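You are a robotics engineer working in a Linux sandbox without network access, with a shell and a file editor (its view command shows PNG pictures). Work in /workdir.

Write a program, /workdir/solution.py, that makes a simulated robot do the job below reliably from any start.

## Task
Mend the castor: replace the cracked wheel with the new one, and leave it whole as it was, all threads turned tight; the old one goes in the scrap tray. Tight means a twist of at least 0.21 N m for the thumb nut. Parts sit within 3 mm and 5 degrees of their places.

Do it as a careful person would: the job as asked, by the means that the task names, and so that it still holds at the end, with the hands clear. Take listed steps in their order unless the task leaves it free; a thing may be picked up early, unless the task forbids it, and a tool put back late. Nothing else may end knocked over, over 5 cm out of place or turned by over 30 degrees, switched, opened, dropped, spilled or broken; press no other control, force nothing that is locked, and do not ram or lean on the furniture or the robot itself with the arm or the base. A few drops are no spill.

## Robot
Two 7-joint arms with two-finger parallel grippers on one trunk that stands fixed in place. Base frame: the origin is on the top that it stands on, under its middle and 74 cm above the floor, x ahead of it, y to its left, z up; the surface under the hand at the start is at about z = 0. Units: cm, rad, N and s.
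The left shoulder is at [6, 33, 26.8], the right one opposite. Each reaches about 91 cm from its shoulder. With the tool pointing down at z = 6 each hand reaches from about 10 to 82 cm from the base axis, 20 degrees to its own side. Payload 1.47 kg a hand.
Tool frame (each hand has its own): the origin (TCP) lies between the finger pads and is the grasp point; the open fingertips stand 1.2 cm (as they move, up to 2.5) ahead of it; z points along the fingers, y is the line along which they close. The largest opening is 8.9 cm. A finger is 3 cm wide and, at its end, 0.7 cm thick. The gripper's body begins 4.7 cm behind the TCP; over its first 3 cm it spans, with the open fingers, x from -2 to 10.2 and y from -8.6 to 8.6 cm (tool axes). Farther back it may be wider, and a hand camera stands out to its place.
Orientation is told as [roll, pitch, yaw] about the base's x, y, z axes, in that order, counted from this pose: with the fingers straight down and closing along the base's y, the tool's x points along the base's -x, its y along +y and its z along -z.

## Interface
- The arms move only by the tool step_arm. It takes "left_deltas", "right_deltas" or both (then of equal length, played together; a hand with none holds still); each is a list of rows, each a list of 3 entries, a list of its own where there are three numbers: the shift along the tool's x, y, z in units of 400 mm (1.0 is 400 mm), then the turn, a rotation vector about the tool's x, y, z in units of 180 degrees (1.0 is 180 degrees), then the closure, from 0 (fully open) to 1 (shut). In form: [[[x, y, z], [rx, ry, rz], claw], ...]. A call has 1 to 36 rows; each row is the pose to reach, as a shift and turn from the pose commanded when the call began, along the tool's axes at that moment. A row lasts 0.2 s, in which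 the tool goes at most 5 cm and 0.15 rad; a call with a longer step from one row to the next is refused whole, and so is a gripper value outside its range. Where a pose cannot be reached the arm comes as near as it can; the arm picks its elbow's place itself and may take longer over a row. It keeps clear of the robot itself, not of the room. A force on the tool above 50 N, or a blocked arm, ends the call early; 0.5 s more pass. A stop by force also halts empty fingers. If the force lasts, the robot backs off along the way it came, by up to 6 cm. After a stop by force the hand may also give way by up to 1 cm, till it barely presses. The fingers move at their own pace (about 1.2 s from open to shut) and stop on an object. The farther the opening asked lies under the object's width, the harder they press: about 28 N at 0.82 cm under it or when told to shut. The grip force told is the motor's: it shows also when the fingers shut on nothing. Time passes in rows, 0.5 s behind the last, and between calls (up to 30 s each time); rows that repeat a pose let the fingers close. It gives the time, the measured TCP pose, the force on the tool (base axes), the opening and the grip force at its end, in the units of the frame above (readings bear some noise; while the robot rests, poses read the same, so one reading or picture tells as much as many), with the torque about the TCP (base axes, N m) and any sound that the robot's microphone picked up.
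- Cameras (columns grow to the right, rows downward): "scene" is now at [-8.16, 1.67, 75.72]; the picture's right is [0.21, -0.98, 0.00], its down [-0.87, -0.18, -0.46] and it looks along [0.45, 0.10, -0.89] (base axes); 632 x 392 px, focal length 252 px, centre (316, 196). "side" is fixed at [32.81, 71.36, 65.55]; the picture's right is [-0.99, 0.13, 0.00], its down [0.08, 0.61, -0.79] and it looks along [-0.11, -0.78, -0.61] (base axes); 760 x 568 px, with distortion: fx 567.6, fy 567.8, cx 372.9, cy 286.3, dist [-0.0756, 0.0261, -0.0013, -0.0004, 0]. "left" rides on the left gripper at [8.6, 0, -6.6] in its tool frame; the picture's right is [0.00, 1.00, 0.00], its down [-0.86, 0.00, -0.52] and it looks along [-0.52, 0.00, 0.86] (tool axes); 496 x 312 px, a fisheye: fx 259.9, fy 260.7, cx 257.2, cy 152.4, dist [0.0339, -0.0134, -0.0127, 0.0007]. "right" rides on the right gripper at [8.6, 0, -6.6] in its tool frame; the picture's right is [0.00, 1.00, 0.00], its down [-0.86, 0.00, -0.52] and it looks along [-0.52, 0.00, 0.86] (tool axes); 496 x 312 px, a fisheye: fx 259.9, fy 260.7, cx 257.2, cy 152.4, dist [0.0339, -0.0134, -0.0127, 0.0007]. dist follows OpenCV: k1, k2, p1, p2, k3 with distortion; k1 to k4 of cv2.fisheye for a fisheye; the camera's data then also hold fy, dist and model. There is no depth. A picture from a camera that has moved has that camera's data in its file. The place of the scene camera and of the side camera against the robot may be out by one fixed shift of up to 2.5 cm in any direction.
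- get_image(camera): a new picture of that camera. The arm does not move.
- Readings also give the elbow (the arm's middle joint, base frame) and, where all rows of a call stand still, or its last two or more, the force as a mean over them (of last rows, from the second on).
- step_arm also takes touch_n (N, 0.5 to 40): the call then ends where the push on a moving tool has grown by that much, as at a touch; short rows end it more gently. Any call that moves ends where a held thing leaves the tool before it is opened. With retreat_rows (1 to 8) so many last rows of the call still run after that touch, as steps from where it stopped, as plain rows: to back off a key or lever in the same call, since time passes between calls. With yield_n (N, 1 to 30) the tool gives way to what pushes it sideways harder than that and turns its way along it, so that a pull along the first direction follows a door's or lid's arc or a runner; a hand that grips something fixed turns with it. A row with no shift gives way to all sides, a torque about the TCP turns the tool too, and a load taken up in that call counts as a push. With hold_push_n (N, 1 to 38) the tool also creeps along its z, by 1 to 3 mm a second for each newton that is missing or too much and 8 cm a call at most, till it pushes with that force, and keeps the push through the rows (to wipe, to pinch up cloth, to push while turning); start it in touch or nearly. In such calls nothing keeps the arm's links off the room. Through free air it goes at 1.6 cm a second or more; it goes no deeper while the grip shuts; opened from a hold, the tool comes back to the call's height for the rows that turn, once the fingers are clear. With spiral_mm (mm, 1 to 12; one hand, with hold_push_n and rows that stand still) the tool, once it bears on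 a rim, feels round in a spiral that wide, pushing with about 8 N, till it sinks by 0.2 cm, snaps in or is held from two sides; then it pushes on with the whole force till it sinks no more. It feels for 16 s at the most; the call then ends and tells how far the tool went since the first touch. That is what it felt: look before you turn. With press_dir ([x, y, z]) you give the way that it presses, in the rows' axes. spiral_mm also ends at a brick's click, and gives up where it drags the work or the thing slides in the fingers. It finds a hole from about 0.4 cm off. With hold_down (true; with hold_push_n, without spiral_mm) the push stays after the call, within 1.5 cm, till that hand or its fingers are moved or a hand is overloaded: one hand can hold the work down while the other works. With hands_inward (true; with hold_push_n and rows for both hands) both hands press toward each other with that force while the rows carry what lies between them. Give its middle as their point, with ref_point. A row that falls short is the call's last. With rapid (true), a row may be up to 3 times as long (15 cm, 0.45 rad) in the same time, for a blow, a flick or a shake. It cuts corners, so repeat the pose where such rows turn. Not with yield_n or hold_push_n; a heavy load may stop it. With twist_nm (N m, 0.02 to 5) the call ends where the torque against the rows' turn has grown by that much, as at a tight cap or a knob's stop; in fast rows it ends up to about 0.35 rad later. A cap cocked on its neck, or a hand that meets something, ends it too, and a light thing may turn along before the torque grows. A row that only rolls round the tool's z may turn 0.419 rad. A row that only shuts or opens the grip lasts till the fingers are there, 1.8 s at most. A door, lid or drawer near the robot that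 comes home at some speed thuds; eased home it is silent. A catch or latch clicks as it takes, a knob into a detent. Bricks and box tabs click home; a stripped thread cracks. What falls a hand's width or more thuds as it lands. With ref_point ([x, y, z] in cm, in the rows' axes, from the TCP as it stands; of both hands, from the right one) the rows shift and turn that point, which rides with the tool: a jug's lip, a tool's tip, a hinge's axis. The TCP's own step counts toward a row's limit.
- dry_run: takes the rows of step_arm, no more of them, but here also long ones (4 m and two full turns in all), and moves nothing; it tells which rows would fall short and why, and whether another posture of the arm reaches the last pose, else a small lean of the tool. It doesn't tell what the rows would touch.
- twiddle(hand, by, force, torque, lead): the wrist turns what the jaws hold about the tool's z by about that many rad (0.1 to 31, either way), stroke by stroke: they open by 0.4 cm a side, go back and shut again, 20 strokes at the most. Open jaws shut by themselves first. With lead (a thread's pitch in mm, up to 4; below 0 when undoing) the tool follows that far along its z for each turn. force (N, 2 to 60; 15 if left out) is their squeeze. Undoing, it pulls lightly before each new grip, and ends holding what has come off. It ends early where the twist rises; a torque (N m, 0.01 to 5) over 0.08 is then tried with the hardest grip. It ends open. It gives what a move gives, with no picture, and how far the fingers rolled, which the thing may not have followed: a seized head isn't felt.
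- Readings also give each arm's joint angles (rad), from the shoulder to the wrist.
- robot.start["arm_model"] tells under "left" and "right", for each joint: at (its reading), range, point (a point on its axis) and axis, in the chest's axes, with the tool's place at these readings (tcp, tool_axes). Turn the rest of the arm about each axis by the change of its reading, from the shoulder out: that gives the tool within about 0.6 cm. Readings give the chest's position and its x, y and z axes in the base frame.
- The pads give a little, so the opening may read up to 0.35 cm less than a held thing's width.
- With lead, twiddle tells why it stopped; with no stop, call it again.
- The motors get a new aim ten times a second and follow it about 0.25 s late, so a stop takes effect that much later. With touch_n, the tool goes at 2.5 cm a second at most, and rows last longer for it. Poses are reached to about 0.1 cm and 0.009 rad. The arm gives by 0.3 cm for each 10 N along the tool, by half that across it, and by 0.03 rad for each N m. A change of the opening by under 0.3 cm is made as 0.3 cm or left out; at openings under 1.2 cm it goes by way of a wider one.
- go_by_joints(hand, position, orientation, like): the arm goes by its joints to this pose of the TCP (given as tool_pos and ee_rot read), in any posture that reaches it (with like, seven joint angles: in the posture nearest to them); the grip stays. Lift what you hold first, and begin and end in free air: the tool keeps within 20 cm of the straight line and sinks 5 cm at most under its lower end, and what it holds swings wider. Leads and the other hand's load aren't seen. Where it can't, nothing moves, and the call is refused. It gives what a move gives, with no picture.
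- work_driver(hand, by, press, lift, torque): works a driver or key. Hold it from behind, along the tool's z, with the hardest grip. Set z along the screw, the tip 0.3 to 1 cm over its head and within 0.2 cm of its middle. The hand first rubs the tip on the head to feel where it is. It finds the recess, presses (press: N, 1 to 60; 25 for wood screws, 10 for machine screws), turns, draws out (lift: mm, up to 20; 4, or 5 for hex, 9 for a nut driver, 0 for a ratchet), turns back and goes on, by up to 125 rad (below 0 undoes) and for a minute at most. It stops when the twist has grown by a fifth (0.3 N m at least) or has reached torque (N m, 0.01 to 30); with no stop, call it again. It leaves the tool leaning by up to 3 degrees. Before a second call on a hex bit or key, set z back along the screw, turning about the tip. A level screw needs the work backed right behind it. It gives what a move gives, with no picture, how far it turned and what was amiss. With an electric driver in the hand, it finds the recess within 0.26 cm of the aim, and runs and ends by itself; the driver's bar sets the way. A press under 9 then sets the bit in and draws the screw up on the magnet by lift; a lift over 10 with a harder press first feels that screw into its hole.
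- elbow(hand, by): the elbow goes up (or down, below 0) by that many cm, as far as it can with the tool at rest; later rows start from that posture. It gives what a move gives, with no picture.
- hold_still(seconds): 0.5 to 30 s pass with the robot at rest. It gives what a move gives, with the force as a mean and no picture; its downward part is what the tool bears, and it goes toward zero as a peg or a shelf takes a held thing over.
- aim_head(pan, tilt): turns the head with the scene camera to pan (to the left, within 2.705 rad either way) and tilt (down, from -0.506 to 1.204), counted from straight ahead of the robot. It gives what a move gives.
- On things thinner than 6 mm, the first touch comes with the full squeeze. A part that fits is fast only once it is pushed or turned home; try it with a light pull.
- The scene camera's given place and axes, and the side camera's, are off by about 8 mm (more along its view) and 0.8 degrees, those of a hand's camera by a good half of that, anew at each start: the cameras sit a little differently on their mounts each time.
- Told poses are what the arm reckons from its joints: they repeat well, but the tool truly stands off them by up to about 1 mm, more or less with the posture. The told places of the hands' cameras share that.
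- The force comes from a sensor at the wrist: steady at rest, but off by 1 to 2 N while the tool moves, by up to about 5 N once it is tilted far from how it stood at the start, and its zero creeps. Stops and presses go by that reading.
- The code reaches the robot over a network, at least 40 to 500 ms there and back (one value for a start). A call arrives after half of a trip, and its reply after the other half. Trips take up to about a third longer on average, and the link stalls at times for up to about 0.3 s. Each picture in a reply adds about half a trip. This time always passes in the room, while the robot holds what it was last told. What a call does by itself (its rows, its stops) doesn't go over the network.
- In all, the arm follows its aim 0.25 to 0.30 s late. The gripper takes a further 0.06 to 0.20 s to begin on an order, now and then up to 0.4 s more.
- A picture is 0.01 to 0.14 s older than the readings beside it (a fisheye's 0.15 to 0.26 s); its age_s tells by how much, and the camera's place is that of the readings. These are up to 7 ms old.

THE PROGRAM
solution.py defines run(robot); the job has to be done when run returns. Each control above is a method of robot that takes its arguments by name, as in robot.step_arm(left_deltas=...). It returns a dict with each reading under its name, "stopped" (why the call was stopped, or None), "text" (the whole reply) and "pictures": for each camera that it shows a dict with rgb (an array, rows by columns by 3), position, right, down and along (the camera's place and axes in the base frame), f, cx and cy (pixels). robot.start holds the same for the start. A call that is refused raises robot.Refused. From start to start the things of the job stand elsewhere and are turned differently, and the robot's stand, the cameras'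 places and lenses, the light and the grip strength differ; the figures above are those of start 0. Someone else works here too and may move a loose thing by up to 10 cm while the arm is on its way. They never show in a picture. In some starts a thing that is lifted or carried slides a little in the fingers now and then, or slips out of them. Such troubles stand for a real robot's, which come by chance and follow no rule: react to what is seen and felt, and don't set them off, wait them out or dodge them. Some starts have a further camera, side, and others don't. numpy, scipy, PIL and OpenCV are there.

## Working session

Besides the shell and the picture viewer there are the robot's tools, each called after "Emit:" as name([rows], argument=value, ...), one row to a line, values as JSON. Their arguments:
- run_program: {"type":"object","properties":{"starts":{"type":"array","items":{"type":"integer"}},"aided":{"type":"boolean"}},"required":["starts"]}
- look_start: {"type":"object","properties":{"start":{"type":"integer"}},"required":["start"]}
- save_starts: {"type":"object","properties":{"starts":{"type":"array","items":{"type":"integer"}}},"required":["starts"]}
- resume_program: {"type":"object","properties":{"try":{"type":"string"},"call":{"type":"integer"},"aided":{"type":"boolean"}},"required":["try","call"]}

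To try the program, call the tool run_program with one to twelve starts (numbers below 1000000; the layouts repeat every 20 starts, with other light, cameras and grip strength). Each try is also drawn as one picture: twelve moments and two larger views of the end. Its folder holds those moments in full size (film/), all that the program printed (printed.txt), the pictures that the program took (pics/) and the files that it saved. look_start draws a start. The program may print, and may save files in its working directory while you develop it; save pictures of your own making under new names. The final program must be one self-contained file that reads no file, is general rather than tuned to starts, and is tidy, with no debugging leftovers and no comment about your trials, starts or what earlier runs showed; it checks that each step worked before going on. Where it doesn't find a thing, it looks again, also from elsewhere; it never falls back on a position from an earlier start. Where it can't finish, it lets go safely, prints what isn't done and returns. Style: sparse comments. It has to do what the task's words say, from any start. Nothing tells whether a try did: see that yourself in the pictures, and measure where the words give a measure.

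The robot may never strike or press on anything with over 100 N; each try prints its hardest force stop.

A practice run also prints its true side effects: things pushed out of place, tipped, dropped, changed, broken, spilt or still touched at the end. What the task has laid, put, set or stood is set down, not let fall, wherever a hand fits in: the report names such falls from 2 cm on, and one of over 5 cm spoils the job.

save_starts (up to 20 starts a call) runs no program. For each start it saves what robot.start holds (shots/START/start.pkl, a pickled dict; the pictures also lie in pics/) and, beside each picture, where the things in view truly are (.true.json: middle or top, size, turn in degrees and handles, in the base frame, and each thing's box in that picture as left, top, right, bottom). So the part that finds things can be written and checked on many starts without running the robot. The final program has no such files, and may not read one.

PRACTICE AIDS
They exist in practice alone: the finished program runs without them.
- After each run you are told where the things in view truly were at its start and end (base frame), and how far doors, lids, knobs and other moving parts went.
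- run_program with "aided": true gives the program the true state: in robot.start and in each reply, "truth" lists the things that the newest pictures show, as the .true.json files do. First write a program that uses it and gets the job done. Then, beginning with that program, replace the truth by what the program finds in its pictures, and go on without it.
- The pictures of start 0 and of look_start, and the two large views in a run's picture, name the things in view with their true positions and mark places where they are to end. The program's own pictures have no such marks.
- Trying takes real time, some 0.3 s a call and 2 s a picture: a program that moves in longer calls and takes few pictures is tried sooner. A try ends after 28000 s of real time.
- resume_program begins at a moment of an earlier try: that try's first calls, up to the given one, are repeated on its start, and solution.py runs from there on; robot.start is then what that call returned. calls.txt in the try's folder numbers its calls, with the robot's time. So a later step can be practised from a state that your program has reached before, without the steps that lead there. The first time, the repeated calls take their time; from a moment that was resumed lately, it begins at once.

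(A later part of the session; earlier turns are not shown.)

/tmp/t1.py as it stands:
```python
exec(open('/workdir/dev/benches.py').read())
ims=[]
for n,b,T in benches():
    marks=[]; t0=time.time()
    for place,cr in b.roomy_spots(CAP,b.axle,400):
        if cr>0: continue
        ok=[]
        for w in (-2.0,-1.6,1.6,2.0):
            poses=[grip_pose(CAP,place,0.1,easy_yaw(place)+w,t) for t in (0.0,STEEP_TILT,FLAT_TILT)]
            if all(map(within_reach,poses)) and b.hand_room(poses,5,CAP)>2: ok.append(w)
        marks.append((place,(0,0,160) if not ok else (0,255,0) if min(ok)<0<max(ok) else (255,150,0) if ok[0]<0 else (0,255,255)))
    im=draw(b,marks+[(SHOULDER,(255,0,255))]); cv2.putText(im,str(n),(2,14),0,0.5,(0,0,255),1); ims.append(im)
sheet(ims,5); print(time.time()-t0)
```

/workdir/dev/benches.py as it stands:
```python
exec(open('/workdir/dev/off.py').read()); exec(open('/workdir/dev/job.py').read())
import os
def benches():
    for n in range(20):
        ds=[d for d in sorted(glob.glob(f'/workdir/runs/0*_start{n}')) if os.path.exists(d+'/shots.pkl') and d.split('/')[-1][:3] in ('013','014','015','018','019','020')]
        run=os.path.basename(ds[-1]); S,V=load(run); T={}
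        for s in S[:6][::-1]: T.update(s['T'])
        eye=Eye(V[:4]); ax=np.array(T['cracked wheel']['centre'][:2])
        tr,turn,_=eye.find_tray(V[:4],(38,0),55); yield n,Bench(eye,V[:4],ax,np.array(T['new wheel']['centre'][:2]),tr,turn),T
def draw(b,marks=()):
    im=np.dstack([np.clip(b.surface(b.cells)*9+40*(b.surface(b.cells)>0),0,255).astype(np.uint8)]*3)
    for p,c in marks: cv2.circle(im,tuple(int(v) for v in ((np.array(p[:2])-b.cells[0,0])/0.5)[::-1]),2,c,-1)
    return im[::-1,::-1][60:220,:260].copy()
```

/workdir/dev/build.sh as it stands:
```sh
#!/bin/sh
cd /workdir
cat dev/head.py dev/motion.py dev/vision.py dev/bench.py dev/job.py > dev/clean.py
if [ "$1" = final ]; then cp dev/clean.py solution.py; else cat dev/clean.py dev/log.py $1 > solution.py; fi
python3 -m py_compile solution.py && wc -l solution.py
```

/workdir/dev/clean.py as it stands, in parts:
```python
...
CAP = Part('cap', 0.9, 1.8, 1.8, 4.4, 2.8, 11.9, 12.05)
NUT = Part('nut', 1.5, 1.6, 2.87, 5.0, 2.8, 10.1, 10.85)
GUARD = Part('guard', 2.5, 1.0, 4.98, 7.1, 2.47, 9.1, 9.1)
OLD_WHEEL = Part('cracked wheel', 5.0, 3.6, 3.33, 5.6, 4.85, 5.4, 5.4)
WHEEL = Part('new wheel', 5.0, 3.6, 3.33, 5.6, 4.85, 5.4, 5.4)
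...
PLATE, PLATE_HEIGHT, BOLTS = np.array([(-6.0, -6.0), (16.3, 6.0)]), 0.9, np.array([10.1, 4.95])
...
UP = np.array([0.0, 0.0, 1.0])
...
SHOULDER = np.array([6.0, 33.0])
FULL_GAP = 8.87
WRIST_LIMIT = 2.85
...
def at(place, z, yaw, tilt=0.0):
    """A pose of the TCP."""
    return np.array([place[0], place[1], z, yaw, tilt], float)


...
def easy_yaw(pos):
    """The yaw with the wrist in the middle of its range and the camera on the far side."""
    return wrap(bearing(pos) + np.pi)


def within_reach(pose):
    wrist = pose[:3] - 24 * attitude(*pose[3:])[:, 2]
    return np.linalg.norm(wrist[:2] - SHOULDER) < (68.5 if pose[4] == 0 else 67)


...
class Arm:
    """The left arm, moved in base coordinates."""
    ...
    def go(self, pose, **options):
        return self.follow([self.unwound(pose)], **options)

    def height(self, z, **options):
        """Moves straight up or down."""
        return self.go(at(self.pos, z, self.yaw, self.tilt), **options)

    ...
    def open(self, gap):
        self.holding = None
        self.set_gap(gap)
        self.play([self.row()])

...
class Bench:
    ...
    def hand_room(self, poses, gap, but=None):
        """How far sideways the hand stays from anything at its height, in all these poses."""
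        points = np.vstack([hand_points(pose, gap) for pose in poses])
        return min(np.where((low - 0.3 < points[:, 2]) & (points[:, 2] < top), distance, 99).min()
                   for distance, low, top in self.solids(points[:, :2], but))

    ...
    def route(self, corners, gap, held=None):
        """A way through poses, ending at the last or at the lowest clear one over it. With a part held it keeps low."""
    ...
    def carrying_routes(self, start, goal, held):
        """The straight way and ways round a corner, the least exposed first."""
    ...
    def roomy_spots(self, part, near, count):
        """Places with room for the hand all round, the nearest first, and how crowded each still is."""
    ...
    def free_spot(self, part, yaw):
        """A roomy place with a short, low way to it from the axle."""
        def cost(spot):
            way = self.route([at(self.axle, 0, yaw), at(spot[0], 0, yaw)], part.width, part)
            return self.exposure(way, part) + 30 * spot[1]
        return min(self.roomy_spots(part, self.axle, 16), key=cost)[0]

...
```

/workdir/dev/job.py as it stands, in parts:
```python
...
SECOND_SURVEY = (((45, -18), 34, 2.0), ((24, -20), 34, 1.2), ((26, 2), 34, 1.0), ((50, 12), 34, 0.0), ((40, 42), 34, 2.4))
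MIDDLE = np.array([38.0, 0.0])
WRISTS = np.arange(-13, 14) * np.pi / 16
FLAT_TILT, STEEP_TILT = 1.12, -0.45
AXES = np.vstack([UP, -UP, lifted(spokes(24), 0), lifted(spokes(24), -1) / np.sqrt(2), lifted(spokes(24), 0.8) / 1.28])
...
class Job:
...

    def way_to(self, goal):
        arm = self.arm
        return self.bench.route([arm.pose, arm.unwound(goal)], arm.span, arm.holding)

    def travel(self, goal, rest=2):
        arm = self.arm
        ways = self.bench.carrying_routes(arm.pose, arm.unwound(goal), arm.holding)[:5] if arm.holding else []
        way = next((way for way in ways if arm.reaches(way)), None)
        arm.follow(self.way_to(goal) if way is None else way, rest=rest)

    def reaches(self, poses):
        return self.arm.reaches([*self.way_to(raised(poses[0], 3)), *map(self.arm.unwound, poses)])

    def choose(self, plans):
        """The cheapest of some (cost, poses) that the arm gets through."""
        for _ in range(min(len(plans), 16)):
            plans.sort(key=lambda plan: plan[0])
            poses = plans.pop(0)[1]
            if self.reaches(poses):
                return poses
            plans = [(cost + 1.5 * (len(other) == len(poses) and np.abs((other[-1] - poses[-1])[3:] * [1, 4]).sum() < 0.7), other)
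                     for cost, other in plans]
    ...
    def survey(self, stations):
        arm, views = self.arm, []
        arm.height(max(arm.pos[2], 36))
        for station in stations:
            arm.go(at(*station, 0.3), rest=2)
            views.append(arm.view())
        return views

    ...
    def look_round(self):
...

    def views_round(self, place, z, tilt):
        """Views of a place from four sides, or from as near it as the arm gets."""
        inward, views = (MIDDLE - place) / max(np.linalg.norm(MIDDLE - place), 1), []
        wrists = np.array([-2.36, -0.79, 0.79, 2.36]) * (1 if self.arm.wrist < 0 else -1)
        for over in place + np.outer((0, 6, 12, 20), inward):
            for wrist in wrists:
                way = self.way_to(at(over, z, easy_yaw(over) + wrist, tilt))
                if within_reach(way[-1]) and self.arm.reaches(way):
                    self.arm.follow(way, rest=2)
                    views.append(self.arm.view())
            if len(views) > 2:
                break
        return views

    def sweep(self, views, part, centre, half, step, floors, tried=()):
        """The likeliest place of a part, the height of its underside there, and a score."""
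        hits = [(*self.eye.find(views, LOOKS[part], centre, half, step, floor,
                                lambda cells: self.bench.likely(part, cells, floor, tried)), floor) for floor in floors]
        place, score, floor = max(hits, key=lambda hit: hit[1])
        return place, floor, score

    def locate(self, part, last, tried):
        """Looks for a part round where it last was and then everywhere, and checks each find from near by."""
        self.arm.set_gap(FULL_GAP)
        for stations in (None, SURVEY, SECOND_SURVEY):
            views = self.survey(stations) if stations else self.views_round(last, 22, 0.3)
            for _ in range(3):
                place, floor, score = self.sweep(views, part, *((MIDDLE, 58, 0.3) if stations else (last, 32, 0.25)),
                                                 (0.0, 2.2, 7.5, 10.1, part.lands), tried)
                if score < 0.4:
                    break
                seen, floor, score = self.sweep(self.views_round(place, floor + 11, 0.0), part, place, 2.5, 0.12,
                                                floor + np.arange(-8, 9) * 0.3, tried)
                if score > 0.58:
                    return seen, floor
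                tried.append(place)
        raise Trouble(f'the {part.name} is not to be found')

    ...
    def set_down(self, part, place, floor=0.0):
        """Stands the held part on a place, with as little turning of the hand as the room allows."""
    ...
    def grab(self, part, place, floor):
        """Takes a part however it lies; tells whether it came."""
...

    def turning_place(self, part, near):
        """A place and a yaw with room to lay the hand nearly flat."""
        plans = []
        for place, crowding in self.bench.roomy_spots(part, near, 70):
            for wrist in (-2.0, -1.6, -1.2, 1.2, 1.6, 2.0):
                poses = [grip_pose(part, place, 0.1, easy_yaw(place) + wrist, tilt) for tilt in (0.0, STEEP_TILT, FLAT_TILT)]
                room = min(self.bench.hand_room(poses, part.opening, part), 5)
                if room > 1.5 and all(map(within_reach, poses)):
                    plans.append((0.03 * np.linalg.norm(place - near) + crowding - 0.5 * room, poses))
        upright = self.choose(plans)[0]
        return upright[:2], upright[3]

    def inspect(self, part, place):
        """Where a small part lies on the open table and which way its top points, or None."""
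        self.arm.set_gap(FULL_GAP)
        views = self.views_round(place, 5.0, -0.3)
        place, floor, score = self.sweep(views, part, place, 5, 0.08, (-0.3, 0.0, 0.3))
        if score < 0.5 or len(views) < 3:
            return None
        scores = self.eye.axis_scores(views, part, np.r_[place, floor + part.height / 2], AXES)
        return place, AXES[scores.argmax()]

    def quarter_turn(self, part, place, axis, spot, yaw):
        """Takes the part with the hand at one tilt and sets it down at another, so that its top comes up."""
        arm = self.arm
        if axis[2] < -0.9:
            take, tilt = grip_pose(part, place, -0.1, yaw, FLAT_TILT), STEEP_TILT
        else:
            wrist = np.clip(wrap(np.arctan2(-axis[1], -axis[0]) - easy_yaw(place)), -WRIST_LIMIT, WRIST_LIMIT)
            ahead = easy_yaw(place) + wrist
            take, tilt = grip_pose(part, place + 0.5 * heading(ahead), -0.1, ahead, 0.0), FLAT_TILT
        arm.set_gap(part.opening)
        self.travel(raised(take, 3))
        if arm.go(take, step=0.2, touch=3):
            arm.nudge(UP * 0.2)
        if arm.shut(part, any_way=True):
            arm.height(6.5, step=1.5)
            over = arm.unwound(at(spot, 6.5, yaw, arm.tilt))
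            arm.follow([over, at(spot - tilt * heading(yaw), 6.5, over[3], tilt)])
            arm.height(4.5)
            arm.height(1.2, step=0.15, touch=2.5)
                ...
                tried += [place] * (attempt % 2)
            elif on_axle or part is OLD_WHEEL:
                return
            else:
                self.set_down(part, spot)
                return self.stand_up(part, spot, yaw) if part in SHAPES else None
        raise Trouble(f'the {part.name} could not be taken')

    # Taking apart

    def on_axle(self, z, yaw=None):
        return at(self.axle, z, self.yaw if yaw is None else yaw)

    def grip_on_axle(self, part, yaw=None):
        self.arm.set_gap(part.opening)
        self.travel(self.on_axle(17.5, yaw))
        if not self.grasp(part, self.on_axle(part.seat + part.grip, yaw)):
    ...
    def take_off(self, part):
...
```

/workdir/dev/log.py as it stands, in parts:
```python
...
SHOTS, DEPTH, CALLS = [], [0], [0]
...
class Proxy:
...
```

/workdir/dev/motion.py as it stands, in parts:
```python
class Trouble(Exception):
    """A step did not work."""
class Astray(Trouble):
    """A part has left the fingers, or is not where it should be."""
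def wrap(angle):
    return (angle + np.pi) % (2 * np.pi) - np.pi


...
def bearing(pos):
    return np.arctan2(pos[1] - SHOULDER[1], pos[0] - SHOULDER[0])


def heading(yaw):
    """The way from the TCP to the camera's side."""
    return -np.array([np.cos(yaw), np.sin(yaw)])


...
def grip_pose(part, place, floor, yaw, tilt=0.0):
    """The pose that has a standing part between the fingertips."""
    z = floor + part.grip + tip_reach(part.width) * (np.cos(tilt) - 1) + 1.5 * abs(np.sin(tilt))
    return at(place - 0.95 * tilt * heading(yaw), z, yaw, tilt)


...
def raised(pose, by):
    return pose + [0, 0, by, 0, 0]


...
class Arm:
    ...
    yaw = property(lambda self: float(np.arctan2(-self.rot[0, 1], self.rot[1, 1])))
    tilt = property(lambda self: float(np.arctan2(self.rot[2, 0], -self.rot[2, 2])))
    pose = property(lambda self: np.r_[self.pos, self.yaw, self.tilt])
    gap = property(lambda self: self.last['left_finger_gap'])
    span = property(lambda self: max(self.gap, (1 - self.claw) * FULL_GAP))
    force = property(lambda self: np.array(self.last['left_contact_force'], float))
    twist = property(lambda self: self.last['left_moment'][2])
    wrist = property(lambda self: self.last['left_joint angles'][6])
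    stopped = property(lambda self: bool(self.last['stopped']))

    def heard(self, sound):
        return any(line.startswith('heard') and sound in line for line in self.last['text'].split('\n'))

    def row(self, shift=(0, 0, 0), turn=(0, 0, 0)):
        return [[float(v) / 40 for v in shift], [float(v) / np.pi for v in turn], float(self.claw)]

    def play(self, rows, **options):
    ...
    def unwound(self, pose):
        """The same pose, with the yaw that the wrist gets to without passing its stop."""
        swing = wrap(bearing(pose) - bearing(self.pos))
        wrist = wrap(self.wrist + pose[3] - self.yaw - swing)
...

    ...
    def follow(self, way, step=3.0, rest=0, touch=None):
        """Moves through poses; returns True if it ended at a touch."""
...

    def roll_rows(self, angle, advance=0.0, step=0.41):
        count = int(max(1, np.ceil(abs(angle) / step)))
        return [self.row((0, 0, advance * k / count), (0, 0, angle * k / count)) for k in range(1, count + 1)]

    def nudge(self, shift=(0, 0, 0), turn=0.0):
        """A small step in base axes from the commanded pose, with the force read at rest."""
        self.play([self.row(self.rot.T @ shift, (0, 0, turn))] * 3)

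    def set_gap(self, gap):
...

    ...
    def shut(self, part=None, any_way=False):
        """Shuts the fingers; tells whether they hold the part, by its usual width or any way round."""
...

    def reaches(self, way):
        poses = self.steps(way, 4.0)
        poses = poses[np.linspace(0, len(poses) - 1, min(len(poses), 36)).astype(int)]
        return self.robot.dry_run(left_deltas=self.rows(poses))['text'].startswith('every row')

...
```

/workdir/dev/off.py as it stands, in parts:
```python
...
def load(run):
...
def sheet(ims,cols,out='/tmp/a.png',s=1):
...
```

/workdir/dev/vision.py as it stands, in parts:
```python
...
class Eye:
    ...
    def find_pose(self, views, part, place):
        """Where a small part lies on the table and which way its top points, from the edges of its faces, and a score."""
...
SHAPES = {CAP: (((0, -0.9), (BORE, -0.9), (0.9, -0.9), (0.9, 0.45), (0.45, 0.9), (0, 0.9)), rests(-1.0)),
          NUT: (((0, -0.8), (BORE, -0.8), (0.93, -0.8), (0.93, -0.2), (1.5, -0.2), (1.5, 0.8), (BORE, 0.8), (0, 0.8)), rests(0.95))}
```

View /tmp/a.png

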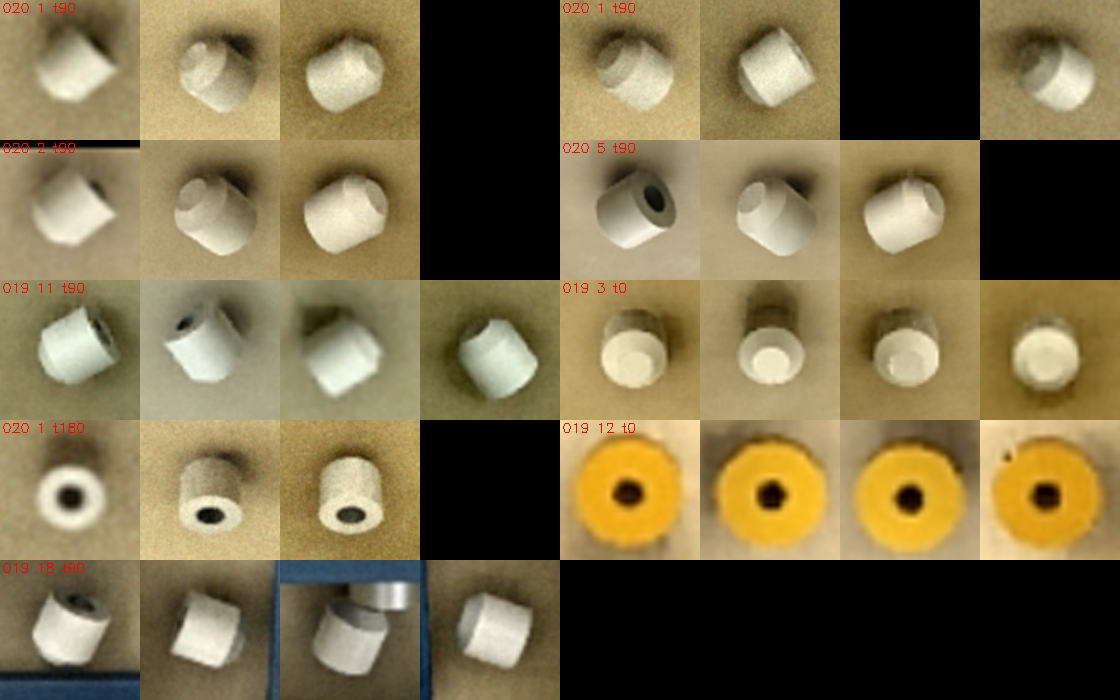

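```bash
cd /workdir && cat > /tmp/t2.py <<'E'
exec(open('/workdir/dev/off.py').read())
import os
for d in sorted(glob.glob('/workdir/runs/01[345]_start*')):
    if not os.path.exists(d+'/shots.pkl'): print(d,'none'); continue
    S=pickle.load(open(d+'/shots.pkl','rb'))
    try: load(os.path.basename(d)); r='ok'
    except Exception as e: r='ERR'
    print(os.path.basename(d),len(S),r,end=' | ')
E
python3 /tmp/t2.py; sed -n 66,78p dev/vision.py; grep -n "^def \|^class " dev/vision.py | head -40
```

```text
013_start12 18 ERR | 013_start19 18 ERR | 013_start3 18 ERR | 014_start0 18 ok | 014_start3 24 ok | 014_start5 12 ok | 015_start0 43 ok | 015_start1 18 ok | 015_start11 34 ok | 015_start14 13 ok | 015_start15 18 ok | 015_start2 18 ok | 015_start4 32 ok | 015_start5 20 ok | 015_start6 9 ok | 015_start7 18 ok |         self.axes = np.array([picture['right'], picture['down'], picture['along']], float)
        logs = np.log(cv2.GaussianBlur(picture['rgb'].astype(np.float32), (0, 0), 0.8) + 4)
        self.tones = np.dstack([logs[..., 0] - logs[..., 1], logs[..., 2] - logs[..., 1], logs[..., 1]])
        rows, columns = np.indices(logs.shape[:2])
        self.clear = (np.hypot(columns - picture['cx'], rows - picture['cy']) < 1.0 * picture['f']).astype(np.float32)
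        tip = tip_reach(gap) + 0.7
        for side in (-1, 1):
            corners = np.array([(x, side * (gap / 2 + y), z) for x in (-2.0, 2.2)
                                for y, z in ((-0.6, tip), (1.6, tip), (-0.6, -3.5), (5.5, -3.5))])
            outline = self.pixels(pos + corners @ rot.T, np.zeros(6))
            cv2.fillConvexPoly(self.clear, cv2.convexHull(outline.astype(np.int32)), 0)

    def pixels(self, points, mount):
4:def ramp(value, low, high):
8:def red(tones):
12:def redness(tones):
16:def yellow(tones):
20:def black(tones):
24:def pale(tones):
28:def bare(tones):
33:def whitish(tones):
38:def light(tones):
42:def edgy(tones):
46:def seam(tones):
51:def blue(tones):
55:def grid(centre, half, step):
60:class View:
87:class Eye:
202:def turned(offsets, turn):
206:def outside(offsets, turn, box):
212:def edge_field(image, faint):
220:def sketch(rings, size=71):
229:def rests(slant):
234:def wheel_look(ring, z, inner=2.0):
239:def castor_look(ring, z):
243:def guard_look(ring, z):
247:def nut_look(ring, z):
251:def cap_look(ring, z):
```

```bash
cd /workdir && sed -i "s/in ('013','014'/in ('014'/; s/^        run=os.path.basename(ds\[-1\])/        if not ds: continue\n        run=os.path.basename(ds[-1])/" dev/benches.py && python3 /tmp/t1.py
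```

```text
0.1350083351135254
```

View /tmp/a.png

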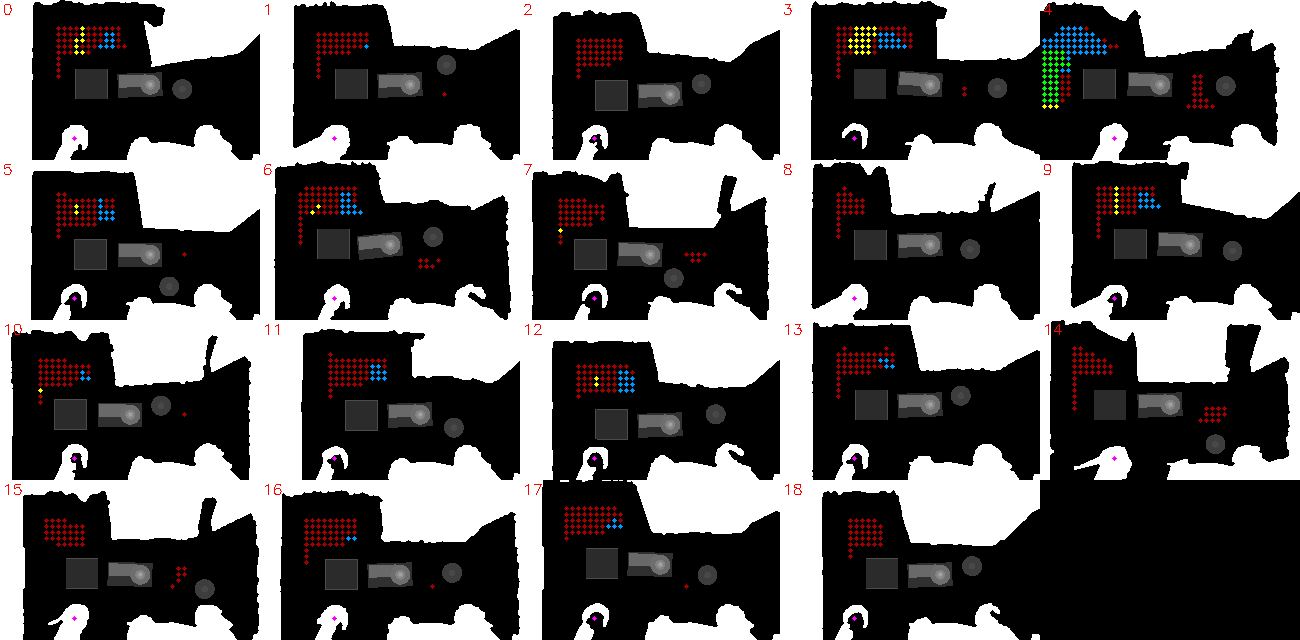

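```bash
cd /workdir && cat > dev/ex16.py <<'E'


def run(robot):
    arm = Arm(robot); arm.claw = 1 - arm.gap / FULL_GAP
    def show(tag): print(tag, arm.pose.round(2), np.round(arm.last['left_elbow']), np.round(arm.last['left_joint angles'], 2), round(arm.last['clock']))
    arm.height(36); q = np.array([34., 25.]); arm.go(at(q, 40, easy_yaw(q))); show('high')
    try:
        arm.last = robot.go_by_joints(hand='left', position=arm.pos.tolist(), orientation=arm.last['left_ee_rot'], like=[0.3, -0.4, 0, 1.8, 0, 1.6, 0]); show('unflipped')
    except robot.Refused as e: print(e); return
    p = np.array([46., 28.])
    arm.go(at(p, 12, easy_yaw(p))); show('plane')
    arm.go(at(p, 12, easy_yaw(p) + 1.6)); arm.go(at(p, 12, easy_yaw(p) + 1.6, -0.45)); arm.go(at(p, 12, easy_yaw(p) - 1.6, -0.45)); arm.go(at(p, 12, easy_yaw(p))); show('drifted')
    arm.last = robot.elbow(hand='left', by=20); show('up')
    arm.go(at(p, 6, easy_yaw(p)))
    for t in (-0.6, 0.85, 0, 0.85, -0.6, 0):
        arm.go(at(p, 6, easy_yaw(p), t)); show(f'tilt {t}')
    for w in (0.3, -0.6):
        for t in (0, 0.85, 0):
            arm.go(at(p, 6, easy_yaw(p) + w, t)); show(f'w {w} tilt {t}')
E
dev/build.sh dev/ex16.py
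```

```text
1259 solution.py
```

Emit:
resume_program(try="020_start5", call=272)

```text
start 5: the program crashed; ended at 459 s after 1 calls; force stops 0; side effects: none; picture: runs/022_start5/film.png
truly, at the start (base frame, cm): new wheel middle [12.0, -14.4, 1.8], turned 117.0 degrees; thread guard middle [27.9, -4.9, 9.6], turned -90.0 degrees; thumb nut middle [27.9, -4.9, 10.9], turned -90.0 degrees; axle cap middle [27.9, -4.9, 12.8], turned -90.0 degrees; cracked wheel middle [27.9, -4.9, 7.2], turned -90.0 degrees; castor scrap top [27.9, 25.1, 0.4], turned -90.0 degrees; leaflet middle [50.2, -22.9, 13.3], turned -92.0 degrees; scrap tray middle [27.9, 25.1, 2.0], turned -90.0 degrees
truly, at the end (base frame, cm): new wheel middle [12.0, -14.4, 1.8], turned 117.0 degrees; thread guard middle [27.9, -4.9, 9.6], turned -90.0 degrees; thumb nut middle [55.0, 20.1, 0.8], turned -62.0 degrees; axle cap middle [46.3, 17.4, 0.9], turned 128.0 degrees; cracked wheel middle [27.9, -4.9, 7.2], turned -90.0 degrees; castor scrap top [27.9, 25.1, 0.4], turned -90.0 degrees; scrap tray middle [27.9, 25.1, 2.0], turned -90.0 degrees
Traceback (most recent call last):
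  File "solution.py", line 1246, in run
    arm.height(36); q = np.array([34., 25.]); arm.go(at(q, 40, easy_yaw(q))); show('high')
    ~~~~~~~~~~^^^^
  File "solution.py", line 214, in height
    return self.go(at(self.pos, z, self.yaw, self.tilt), **options)
           ~~~~~~~^^^^^^^^^^^^^^^^^^^^^^^^^^^^^^^^^^^^^^^^^^^^^^^^^
  File "solution.py", line 210, in go
    return self.follow([self.unwound(pose)], **options)
           ~~~~~~~~~~~^^^^^^^^^^^^^^^^^^^^^^^^^^^^^^^^^
  File "solution.py", line 206, in follow
    raise Trouble('a pose is out of reach')
<run_path>.Trouble: a pose is out of reach
```

```bash
cd /workdir && sed -i 's/arm.height(36); q/arm.height(22); q/' dev/ex16.py && dev/build.sh dev/ex16.py
```

```text
1259 solution.py
```

Emit:
resume_program(try="020_start5", call=272)

```text
start 5: the program ran to its end; ended at 510 s after 23 calls; force stops 0; side effects: none; picture: runs/023_start5/film.png
truly, at the start (base frame, cm): new wheel middle [12.0, -14.4, 1.8], turned 117.0 degrees; thread guard middle [27.9, -4.9, 9.6], turned -90.0 degrees; thumb nut middle [27.9, -4.9, 10.9], turned -90.0 degrees; axle cap middle [27.9, -4.9, 12.8], turned -90.0 degrees; cracked wheel middle [27.9, -4.9, 7.2], turned -90.0 degrees; castor scrap top [27.9, 25.1, 0.4], turned -90.0 degrees; leaflet middle [50.2, -22.9, 13.3], turned -92.0 degrees; scrap tray middle [27.9, 25.1, 2.0], turned -90.0 degrees
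truly, at the end (base frame, cm): new wheel middle [12.0, -14.4, 1.8], turned 117.0 degrees; thread guard middle [27.9, -4.9, 9.6], turned -90.0 degrees; thumb nut middle [55.0, 20.1, 0.8], turned -62.0 degrees; axle cap middle [46.3, 17.4, 0.9], turned 128.0 degrees; cracked wheel middle [27.9, -4.9, 7.2], turned -90.0 degrees; castor scrap top [27.9, 25.1, 0.4], turned -90.0 degrees; scrap tray middle [27.9, 25.1, 2.0], turned -90.0 degrees
high [33.96 25.01 39.89  2.86  0.  ] [ 8. 22. 54.] [ 1.83  0.42 -2.04  1.68 -2.76 -1.66  2.65] 461
unflipped [33.97 25.03 39.87  2.86  0.  ] [-4. 40. 54.] [ 0.53 -0.61 -0.16  2.08 -0.09  1.66  0.11] 468
plane [45.97 28.03 12.05  3.01 -0.01] [10. 33. 56.] [ 0.45 -0.06 -0.32  2.44 -0.03  0.77  0.02] 470
drifted [45.99 27.99 12.    3.01  0.  ] [10. 33. 56.] [ 0.32 -0.06 -0.2   2.45 -0.02  0.75  0.01] 484
up [45.98 27.95 12.05  3.01  0.  ] [10. 33. 56.] [ 0.32 -0.06 -0.2   2.45 -0.02  0.75  0.01] 484
tilt -0.6 [46.   27.96  6.02  3.02 -0.6 ] [24. 28. 50.] [ 0.32  0.52 -0.22  1.87  0.1   1.38 -0.08] 487
tilt 0.85 [45.98 28.    6.04  3.02  0.85] [22. 31. 52.] [ 0.13  0.4   0.    2.95  0.   -1.06  0.  ] 490
tilt 0 [46.03 28.03  5.99  3.01  0.  ] [14. 32. 55.] [ 0.16  0.09 -0.04  2.49  0.    0.56 -0.  ] 492
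tilt 0.85 [46.   27.98  6.01  3.02  0.85] [22. 31. 52.] [ 0.08  0.4   0.05  2.95  0.   -1.05 -0.02] 494
tilt -0.6 [46.05 28.02  6.03  3.02 -0.6 ] [25. 31. 50.] [ 0.11  0.5   0.02  1.87 -0.01  1.37  0.01] 497
tilt 0 [46.   27.93  6.02  3.01  0.  ] [14. 32. 56.] [ 0.1   0.09  0.03  2.49  0.    0.56 -0.01] 498
w 0.3 tilt 0 [46.01 28.07  5.93 -2.96 -0.  ] [14. 32. 55.] [0.12 0.09 0.   2.49 0.   0.56 0.3 ] 500
w 0.3 tilt 0.85 [45.99 28.01  6.   -2.97  0.85] [12. 32. 56.] [ 0.22  0.02 -0.03  2.71 -2.53  0.48  2.83] 502
w 0.3 tilt 0 [45.98 27.96  5.98 -2.97  0.  ] [14. 32. 56.] [ 0.14  0.09 -0.01  2.49 -0.    0.56  0.3 ] 504
w -0.6 tilt 0 [46.06 28.03  6.01  2.42 -0.01] [14. 32. 55.] [ 0.08  0.09  0.04  2.48 -0.01  0.57 -0.58] 506
w -0.6 tilt 0.85 [45.96 28.01  5.99  2.42  0.86] [13. 34. 56.] [-0.11  0.04  0.04  2.7   1.99  0.62 -2.66] 508
w -0.6 tilt 0 [46.   27.99  6.02  2.42 -0.  ] [14. 32. 55.] [ 0.06  0.09  0.06  2.48 -0.01  0.57 -0.59] 510
```

```bash
cd /workdir && python3 - <<'E'
p='dev/job.py'; s=open(p).read()
def rep(a,b,n=1):
    global s
    assert s.count(a)>=1,a
    s=s.replace(a,b)
def between(a,b,new):
    global s
    i=s.index(a); j=s.index(b,i); s=s[:i]+new+s[j:]
between("FLAT_TILT, STEEP_TILT","LOOKS =","FLAT_TILT, BACK_TILT = 0.78, -0.6\n")
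between("    def way_to","    def reaches",'''    def way_to(self, goal):
        """A clear way on which the hand spins only while upright, so that the wrist does not turn over."""
        arm = self.arm
        corners = [arm.pose, arm.unwound(goal)]
        spin = corners[1][3] - corners[0][3] - wrap(bearing(goal) - bearing(arm.pos))
        if abs(spin) > 0.3 and max(abs(arm.tilt), abs(goal[4])) > 0.1 and not arm.holding:
            place, yaw = (arm.pos, arm.yaw) if abs(arm.tilt) <= abs(goal[4]) else (goal, corners[1][3] - spin)
            corners[1:1] = at(place, place[2], yaw), at(place, place[2], yaw + spin)
        return self.bench.route(corners, arm.span, arm.holding)

    def travel(self, goal, rest=2):
        arm = self.arm
        ways = self.bench.carrying_routes(arm.pose, arm.unwound(goal), arm.holding)[:5] if arm.holding else []
        way = next((way for way in ways if arm.reaches(way)), None)
        arm.follow(self.way_to(goal) if way is None else way, rest=rest)
        if arm.turned_over and not arm.holding:
            arm.follow(self.way_to(at(OPEN_AIR, 38, easy_yaw(OPEN_AIR))))
            arm.turn_back()
            arm.follow(self.way_to(goal), rest=rest)

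''')
rep("MIDDLE = np.array([38.0, 0.0])","MIDDLE, OPEN_AIR = np.array([38.0, 0.0]), np.array([34.0, 25.0])")
rep("def views_round(self, place, z, tilt):","def views_round(self, place, z):")
rep("easy_yaw(over) + wrist, tilt))","easy_yaw(over) + wrist))")
rep("        inward, views = (MIDDLE","        self.arm.set_gap(FULL_GAP)\n        inward, views = (MIDDLE")
rep("        self.arm.set_gap(FULL_GAP)\n        for stations in (None","        for stations in (None")
rep("self.views_round(last, 22, 0.3)","self.views_round(last, 22)")
rep("self.views_round(place, floor + 11, 0.0)","self.views_round(place, floor + 11)")
between("    def turning_place","    # Taking apart",'''    def turning_place(self, part, near):
        """A place with room to tilt the hand far both ways, in the plane of the arm."""
        plans = []
        for place, crowding in self.bench.roomy_spots(part, near, 150):
            poses = [grip_pose(part, place, 0.0, easy_yaw(place), tilt) for tilt in (0.0, BACK_TILT, FLAT_TILT)]
            room = min(self.bench.hand_room(poses, part.opening, part), 5)
            if room > 1.5 and all(map(within_reach, poses)):
                cramp = max(46 - np.linalg.norm(place - SHOULDER), 0)
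                plans.append((0.03 * np.linalg.norm(place - near) + crowding + 0.3 * cramp - 0.5 * room, poses))
        return self.choose(plans)[0][:2]

    def inspect(self, part, place):
        """Where a small part lies on the table and which way its top points, or None."""
        views = self.views_round(place, 4.0)
        place, _, score = self.sweep(views, part, place, 5, 0.1, (-0.3, 0.0, 0.3))
        place, axis, fit = self.eye.find_pose(views, part, place)
        return (place, axis) if score > 0.4 and fit > 2.2 else None

    def turn_part(self, part, place, axis, spot):
        """Takes the part at one tilt of the hand and sets it down at another, or first lines it up for that."""
        arm, wrist = self.arm, wrap(np.arctan2(-axis[1], -axis[0]) - easy_yaw(place))
        if axis[2] < -0.9:
            wrist, first, second = 0.0, FLAT_TILT, BACK_TILT
        elif abs(wrist) > 0.45:
            wrist, first, second = np.clip(wrist, -WRIST_LIMIT, WRIST_LIMIT), 0.0, 0.0
        else:
            first, second = 0.6 * BACK_TILT, FLAT_TILT
        take = grip_pose(part, place, -0.1, easy_yaw(place) + wrist, first)
        arm.set_gap(part.opening)
        self.travel(raised(take, 3))
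        if arm.go(take, step=0.2, touch=3):
            arm.nudge(UP * 0.2)
        if arm.shut(part, any_way=True):
            arm.height(5.5, step=1.5)
            over = arm.unwound(at(spot, 5.5, easy_yaw(spot), first))
            arm.follow([over, at(spot - second * heading(over[3]), 5.5, over[3], second)])
            arm.height(4.2)
            arm.height(1.2, step=0.15, touch=2.5)
        arm.open(part.opening)
        arm.height(7, step=1.5)
        arm.go(at(arm.pos, 7, arm.yaw))

    def stand_up(self, part, spot):
        """Turns a small part on the open table until its top is up."""
        for _ in range(12):
            found = self.inspect(part, spot)
            if found is None:
                raise Astray(f'the {part.name} has rolled away')
            self.bench.places[part], axis = found
            if axis[2] > 0.9:
                return
            self.turn_part(part, *found, spot)
        raise Trouble(f'the {part.name} does not stand up')

    def retrieve(self, part):
        """Leaves a lost part upright at a known place on the table, or upright in the fingers."""
        tried = []
        for attempt in range(6):
            place, floor = self.locate(part, self.astray[part], tried)
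            on_axle = np.linalg.norm(place - self.axle) < 0.6 and abs(floor - part.lands) < 0.7
            surface = float(self.bench.surface(place[None], part.radius, part)[0])
            if on_axle:
                place, floor = self.axle, part.lands
            elif surface == 0 and floor < 0.7:
                found = self.inspect(part, place) if part in SHAPES else (place, UP)
                if found and found[1][2] > 0.9:
                    self.bench.places[part] = found[0]
                    return
                place, floor = found[0] if found else place, 0.0
            elif floor < surface + 0.7 < PLATE_HEIGHT + 1:
                floor = float(self.bench.surface(place[None], 1.0, part)[0])
            spot = self.turning_place(part, place) if part in SHAPES else self.bench.free_spot(part, self.yaw)
            if not self.grab(part, place, max(floor, 0.0)):
                tried += [place] * (attempt % 2)
            elif on_axle or part is OLD_WHEEL:
                return
            else:
                self.set_down(part, spot)
                return self.stand_up(part, spot) if part in SHAPES else None
        raise Trouble(f'the {part.name} could not be taken')

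''')
open(p,'w').write(s)
p='dev/motion.py'; s=open(p).read()
rep("    stopped = property","    turned_over = property(lambda self: abs(self.tilt) < 0.1 and abs(self.last['left_joint angles'][4]) > 1.9)\n    stopped = property")
rep("    def roll_rows",'''    def turn_back(self):
        """Brings a wrist that has turned over back to its usual posture; the hand swings wide."""
        self.last = self.robot.go_by_joints(hand='left', position=self.pos.tolist(), orientation=self.last['left_ee_rot'],
                                            like=[-bearing(self.pos), -0.4, 0.0, 1.8, 0.0, 1.6, 0.0])

    def roll_rows''')
open(p,'w').write(s)
E
cat > /tmp/t1.py <<'E'
exec(open('/workdir/dev/benches.py').read())
for n,b,T in benches():
    j=Job.__new__(Job); j.bench=b; cnt=[]
    def choose(plans): cnt.append(len(plans)); return min(plans,key=lambda p:p[0])[1]
    j.choose=choose
    p=j.turning_place(CAP,b.axle); b.places[CAP]=p; q=j.turning_place(NUT,b.axle)
    print(n,p,q,cnt,round(np.linalg.norm(p-SHOULDER)),end=' | ')
E
python3 /tmp/t1.py
```

```text
0 [52. 11.] [49. 23.] [22, 19] 51 | 1 [49. 20.] [49. 29.] [12, 9] 45 | Traceback (most recent call last):
  File "/tmp/t1.py", line 6, in <module>
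    p=j.turning_place(CAP,b.axle); b.places[CAP]=p; q=j.turning_place(NUT,b.axle)
                                                      ~~~~~~~~~~~~~~~^^^^^^^^^^^^
  File "<string>", line 231, in turning_place
  File "/tmp/t1.py", line 4, in choose
    def choose(plans): cnt.append(len(plans)); return min(plans,key=lambda p:p[0])[1]
                                                      ~~~^^^^^^^^^^^^^^^^^^^^^^^^^
ValueError: min() iterable argument is empty
```

```bash
cd /workdir && cat > /tmp/t1.py <<'E'
exec(open('/workdir/dev/benches.py').read())
ims=[]
for n,b,T in benches():
    marks=[]
    for place,cr in b.roomy_spots(NUT,b.axle,150):
        ok=[]
        for t in (BACK_TILT,FLAT_TILT):
            poses=[grip_pose(NUT,place,0.0,easy_yaw(place),u) for u in (0,t)]
            ok.append(all(map(within_reach,poses)) and b.hand_room(poses,5,NUT)>1.5)
        marks.append((place,(0,255,0) if all(ok) else (255,150,0) if ok[0] else (0,255,255) if ok[1] else (0,0,160)))
    im=draw(b,marks+[(SHOULDER,(255,0,255))]); cv2.putText(im,str(n),(2,14),0,0.5,(0,0,255),1); ims.append(im)
sheet(ims,5)
E
python3 /tmp/t1.py
```

```text
(no output)
```

View /tmp/a.png

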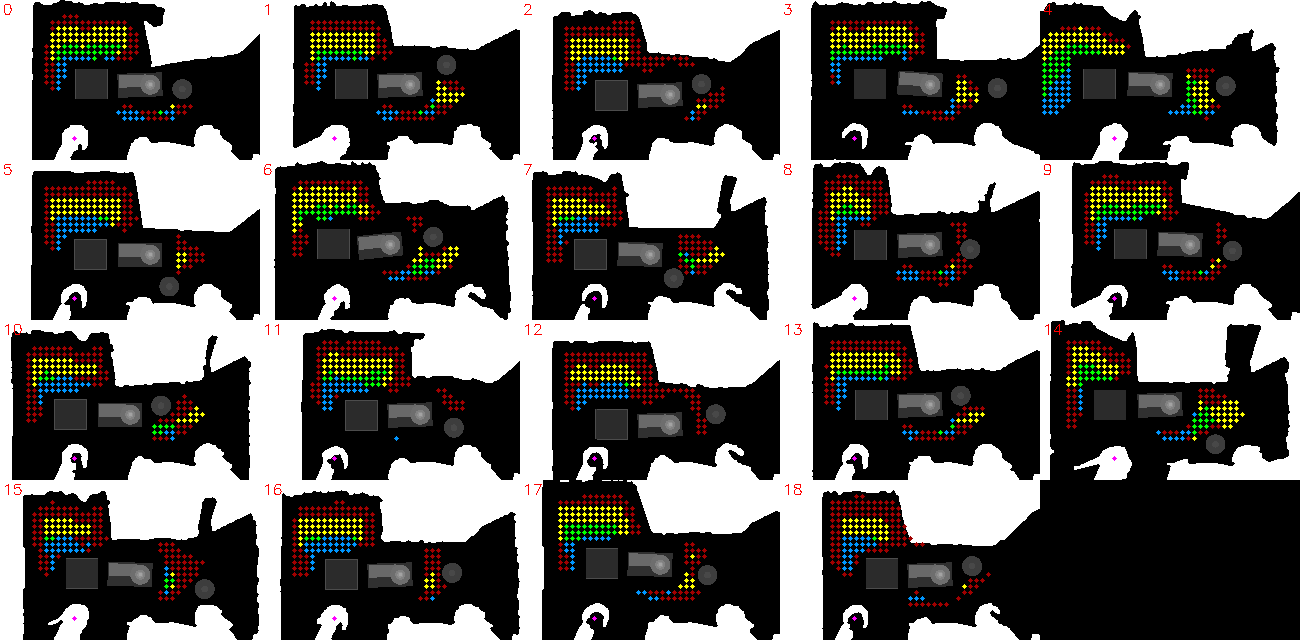

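```bash
cd /workdir && python3 - <<'E'
p='dev/job.py'; s=open(p).read()
def rep(a,b,n=1):
    global s
    assert s.count(a)>=1,a
    s=s.replace(a,b)
def between(a,b,new):
    global s
    i=s.index(a); j=s.index(b,i); s=s[:i]+new+s[j:]
rep("FLAT_TILT, BACK_TILT = 0.78, -0.6","FLAT_TILT, BACK_TILT, SLIGHT_TILT = 0.78, -0.6, -0.36")
between("    def turning_place","    def inspect",'''    def tilting_place(self, part, near, tilt):
        """A place with room to tilt the hand this far, in the plane of the arm."""
        plans = []
        for place, crowding in self.bench.roomy_spots(part, near, 150):
            poses = [grip_pose(part, place, 0.0, easy_yaw(place), angle) for angle in (0.0, tilt)]
            room = min(self.bench.hand_room(poses, part.opening, part), 5)
            if room > 1.5 and all(map(within_reach, poses)):
                cramp = max(42 + 6 * tilt - np.linalg.norm(place - SHOULDER), 0)
                plans.append((0.06 * np.linalg.norm(place - near) + crowding + 0.3 * cramp - 0.5 * room, poses))
        return self.choose(plans)[0][:2]

''')
between("    def turn_part","    def retrieve",'''    def turn_part(self, part, place, axis):
        """Takes the part at one tilt of the hand and sets it down at another, or first lines it up for that."""
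        arm, inverted = self.arm, axis[2] < -0.9
        wrist = 0.0 if inverted else wrap(np.arctan2(-axis[1], -axis[0]) - easy_yaw(place))
        yaw = easy_yaw(place) + np.clip(wrist, -WRIST_LIMIT, WRIST_LIMIT)
        first, second = (FLAT_TILT, BACK_TILT) if inverted else (SLIGHT_TILT, FLAT_TILT)
        take = grip_pose(part, place, -0.1, yaw, first)
        if abs(wrist) < 0.45 and self.bench.hand_room([take], part.opening, part) > 0.5 and self.reaches([take]):
            spot = self.tilting_place(part, place, second)
        else:
            spot, take, second = self.tilting_place(part, place, first), grip_pose(part, place, -0.1, yaw), 0.0
        arm.set_gap(part.opening)
        self.travel(at(place, 6, yaw), rest=0)
        arm.go(raised(take, 3), rest=1)
        if arm.go(take, step=0.2, touch=3):
            arm.nudge(UP * 0.2)
        if not arm.shut(part, any_way=True):
            spot = place
        else:
            arm.follow([raised(arm.pose, 2), at(place, 5, arm.yaw)], step=1.5)
            self.travel(at(spot, 5, easy_yaw(spot)), rest=0)
            arm.go(at(spot - second * heading(easy_yaw(spot)), 4.6, easy_yaw(spot), second))
            arm.height(1.2, step=0.15, touch=2.5)
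        arm.open(part.opening)
        arm.follow([raised(arm.pose, 4), at(arm.pos, 7, arm.yaw)], step=1.5)
        return spot

    def stand_up(self, part, spot):
        """Turns a small part on the open table until its top is up."""
        for _ in range(12):
            found = self.inspect(part, spot)
            if found is None:
                raise Astray(f'the {part.name} has rolled away')
            self.bench.places[part], axis = found
            if axis[2] > 0.9:
                return
            spot = self.bench.places[part] = self.turn_part(part, *found)
        raise Trouble(f'the {part.name} does not stand up')

''')
rep("spot = self.turning_place(part, place) if","spot = self.tilting_place(part, place, SLIGHT_TILT) if")
between("                way = self.way_to(at(over","                    views.append",'''                pose = at(over, z, easy_yaw(over) + wrist)
                way = self.way_to(pose)
                if within_reach(way[-1]) and self.arm.reaches(way):
                    self.travel(pose)
''')
open(p,'w').write(s)
E
cat > dev/ex15.py <<'E'


TRUE = {CAP: 'axle cap', NUT: 'thumb nut', GUARD: 'thread guard', OLD_WHEEL: 'cracked wheel', WHEEL: 'new wheel'}
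def truth(robot, part):
    t = [t for s in SHOTS[-4:] for t in s['truth'] if t['name'] == TRUE[part]]
    return t[-1] if t else {}
def run(robot):
    robot = Proxy(robot); job = Job(robot); arm = job.arm; job.look_round(); out = []
    for part in (CAP, NUT):
        line = part.name
        try:
            spot = job.tilting_place(part, job.axle, SLIGHT_TILT)
            job.take_off(part); job.set_down(part, spot); aim = -1
            for k in range(12):
                a = len(SHOTS); found = job.inspect(part, spot); t = truth(robot, part)
                out.append(dict(part=part.name, slip=np.r_[spot, 0], shots=(a, a, len(SHOTS)), truth=t, fitted=[])); pickle.dump(out, open('drops.pkl', 'wb'))
                if found is None: line += f' none/{t.get("tilt")}'; break
                place, axis = found; job.bench.places[part] = place
                line += f' {np.degrees(np.arccos(axis[2])):.0f}/{t.get("tilt")}({np.linalg.norm(place - spot):.1f})'
                if aim * axis[2] > 0.9:
                    if aim == 1: break
                    aim = 1
                spot = job.bench.places[part] = job.turn_part(part, place, aim * axis)
            print(line)
        except Trouble as e: print(line, e); break
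E
dev/build.sh dev/ex15.py
```

```text
1285 solution.py
```

Emit:
run_program(starts=[2,7,14,18], aided=true)

```text
start 2: the program ran to its end; ended at 651 s after 396 calls; force stops 0; side effects: none; picture: runs/024_start2/film.png
truly, at the start (base frame, cm): new wheel middle [33.2, -20.5, 1.8], turned -167.0 degrees; thread guard middle [27.9, -4.9, 9.6], turned -90.0 degrees; thumb nut middle [27.9, -4.9, 10.9], turned -90.0 degrees; axle cap middle [27.9, -4.9, 12.8], turned -90.0 degrees; cracked wheel middle [27.9, -4.9, 7.2], turned -90.0 degrees; castor scrap top [27.9, 25.1, 0.4], turned -90.0 degrees; leaflet middle [56.4, -15.3, 13.3], turned -96.0 degrees; scrap tray middle [27.9, 25.1, 2.0], turned -90.0 degrees
truly, at the end (base frame, cm): new wheel middle [33.2, -20.5, 1.8], turned -167.0 degrees; thread guard middle [27.9, -4.9, 9.6], turned -90.0 degrees; thumb nut middle [52.1, 41.0, 0.8], turned 25.0 degrees; axle cap middle [43.8, 23.0, 0.9], turned -64.0 degrees; cracked wheel middle [27.9, -4.9, 7.2], turned -90.0 degrees; castor scrap top [27.9, 25.1, 0.4], turned -90.0 degrees; scrap tray middle [27.9, 25.1, 2.0], turned -90.0 degrees
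cap 0/0(0.0) 90/90(2.3) 180/180(0.7) 0/0(0.8)
nut 0/0(0.1) 0/0(0.1) 90/90(1.1) 90/90(0.2) 180/180(0.5) 90/90(1.0) 90/90(0.2) 0/0(0.2)

start 7: the program ran to its end; ended at 540 s after 326 calls; force stops 0; side effects: none; picture: runs/024_start7/film.png
truly, at the start (base frame, cm): new wheel middle [16.1, -6.6, 1.8], turned 82.0 degrees; thread guard middle [27.9, 5.1, 9.6], turned -90.0 degrees; thumb nut middle [27.9, 5.1, 10.9], turned -90.0 degrees; axle cap middle [27.9, 5.1, 12.8], turned -90.0 degrees; cracked wheel middle [27.9, 5.1, 7.2], turned -90.0 degrees; castor scrap top [27.9, 35.1, 0.4], turned -90.0 degrees; leaflet middle [51.1, -5.3, 13.3], turned -90.0 degrees; scrap tray middle [27.9, 35.1, 2.0], turned -90.0 degrees
truly, at the end (base frame, cm): 
cap 0/0(0.1) 180/180(0.7) 0/0(1.7)
nut 0/0(0.2) 0/0(0.0) 90/90(1.1) 90/90(0.1) 180/180(0.4) the nut left the fingers

start 14: the program ran to its end; ended at 781 s after 480 calls; force stops 0; side effects: none; picture: runs/024_start14/film.png
truly, at the start (base frame, cm): new wheel middle [13.1, -17.5, 1.8], turned 173.0 degrees; thread guard middle [32.9, 5.1, 9.6], turned -90.0 degrees; thumb nut middle [32.9, 5.1, 10.9], turned -90.0 degrees; axle cap middle [32.9, 5.1, 12.8], turned -90.0 degrees; cracked wheel middle [32.9, 5.1, 7.2], turned -90.0 degrees; castor scrap top [32.9, 35.1, 0.4], turned -90.0 degrees; leaflet middle [53.8, -0.2, 13.3], turned -91.0 degrees; scrap tray middle [32.9, 35.1, 2.0], turned -90.0 degrees
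truly, at the end (base frame, cm): new wheel middle [13.1, -17.5, 1.8], turned 173.0 degrees; thread guard middle [32.9, 5.1, 9.6], turned -90.0 degrees; thumb nut middle [24.9, -9.4, 0.8], turned -137.0 degrees; axle cap middle [52.3, 43.8, 0.9], turned -8.0 degrees; cracked wheel middle [32.9, 5.1, 7.2], turned -90.0 degrees; castor scrap top [32.9, 35.1, 0.4], turned -90.0 degrees; leaflet middle [53.8, -0.2, 13.3], turned -91.0 degrees
cap 0/0(0.0) 90/90(1.8) 135/135(0.3) 135/135(0.3) 180/180(1.6) 90/90(0.8) 90/90(0.3) 0/0(0.4)
nut 0/0(0.1) 90/90(1.1) 90/90(0.1) 180/180(0.2) 90/90(1.0) 90/90(0.1) 0/0(0.6)

start 18: the program ran to its end; ended at 889 s after 500 calls; force stops 0; side effects: none; picture: runs/024_start18/film.png
truly, at the start (base frame, cm): new wheel middle [32.2, -25.8, 1.8], turned -115.0 degrees; thread guard middle [27.9, -9.9, 9.6], turned -90.0 degrees; thumb nut middle [27.9, -9.9, 10.9], turned -90.0 degrees; axle cap middle [27.9, -9.9, 12.8], turned -90.0 degrees; cracked wheel middle [27.9, -9.9, 7.2], turned -90.0 degrees; castor scrap top [27.9, 20.1, 0.4], turned -90.0 degrees; leaflet middle [52.5, -16.5, 13.3], turned -92.0 degrees; scrap tray middle [27.9, 20.1, 2.0], turned -90.0 degrees
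truly, at the end (base frame, cm): new wheel middle [32.2, -25.8, 1.8], turned -115.0 degrees; thread guard middle [27.9, -9.9, 9.6], turned -90.0 degrees; thumb nut middle [52.1, 35.1, 0.8], turned -147.0 degrees; axle cap middle [52.2, 23.0, 0.9], turned 143.0 degrees; cracked wheel middle [27.9, -9.9, 7.2], turned -90.0 degrees; castor scrap top [27.9, 20.1, 0.4], turned -90.0 degrees; scrap tray middle [27.9, 20.1, 2.0], turned -90.0 degrees
cap 0/0(0.1) 90/90(1.9) 90/90(1.6) 90/88(0.1) 180/180(0.5) 90/90(3.5) 90/90(0.2) 0/0(0.2)
nut 0/0(0.1) 0/0(0.1) 90/90(1.3) 90/90(0.1) 180/None(0.2) 90/90(1.1) 90/90(0.0) 0/0(0.1)
```

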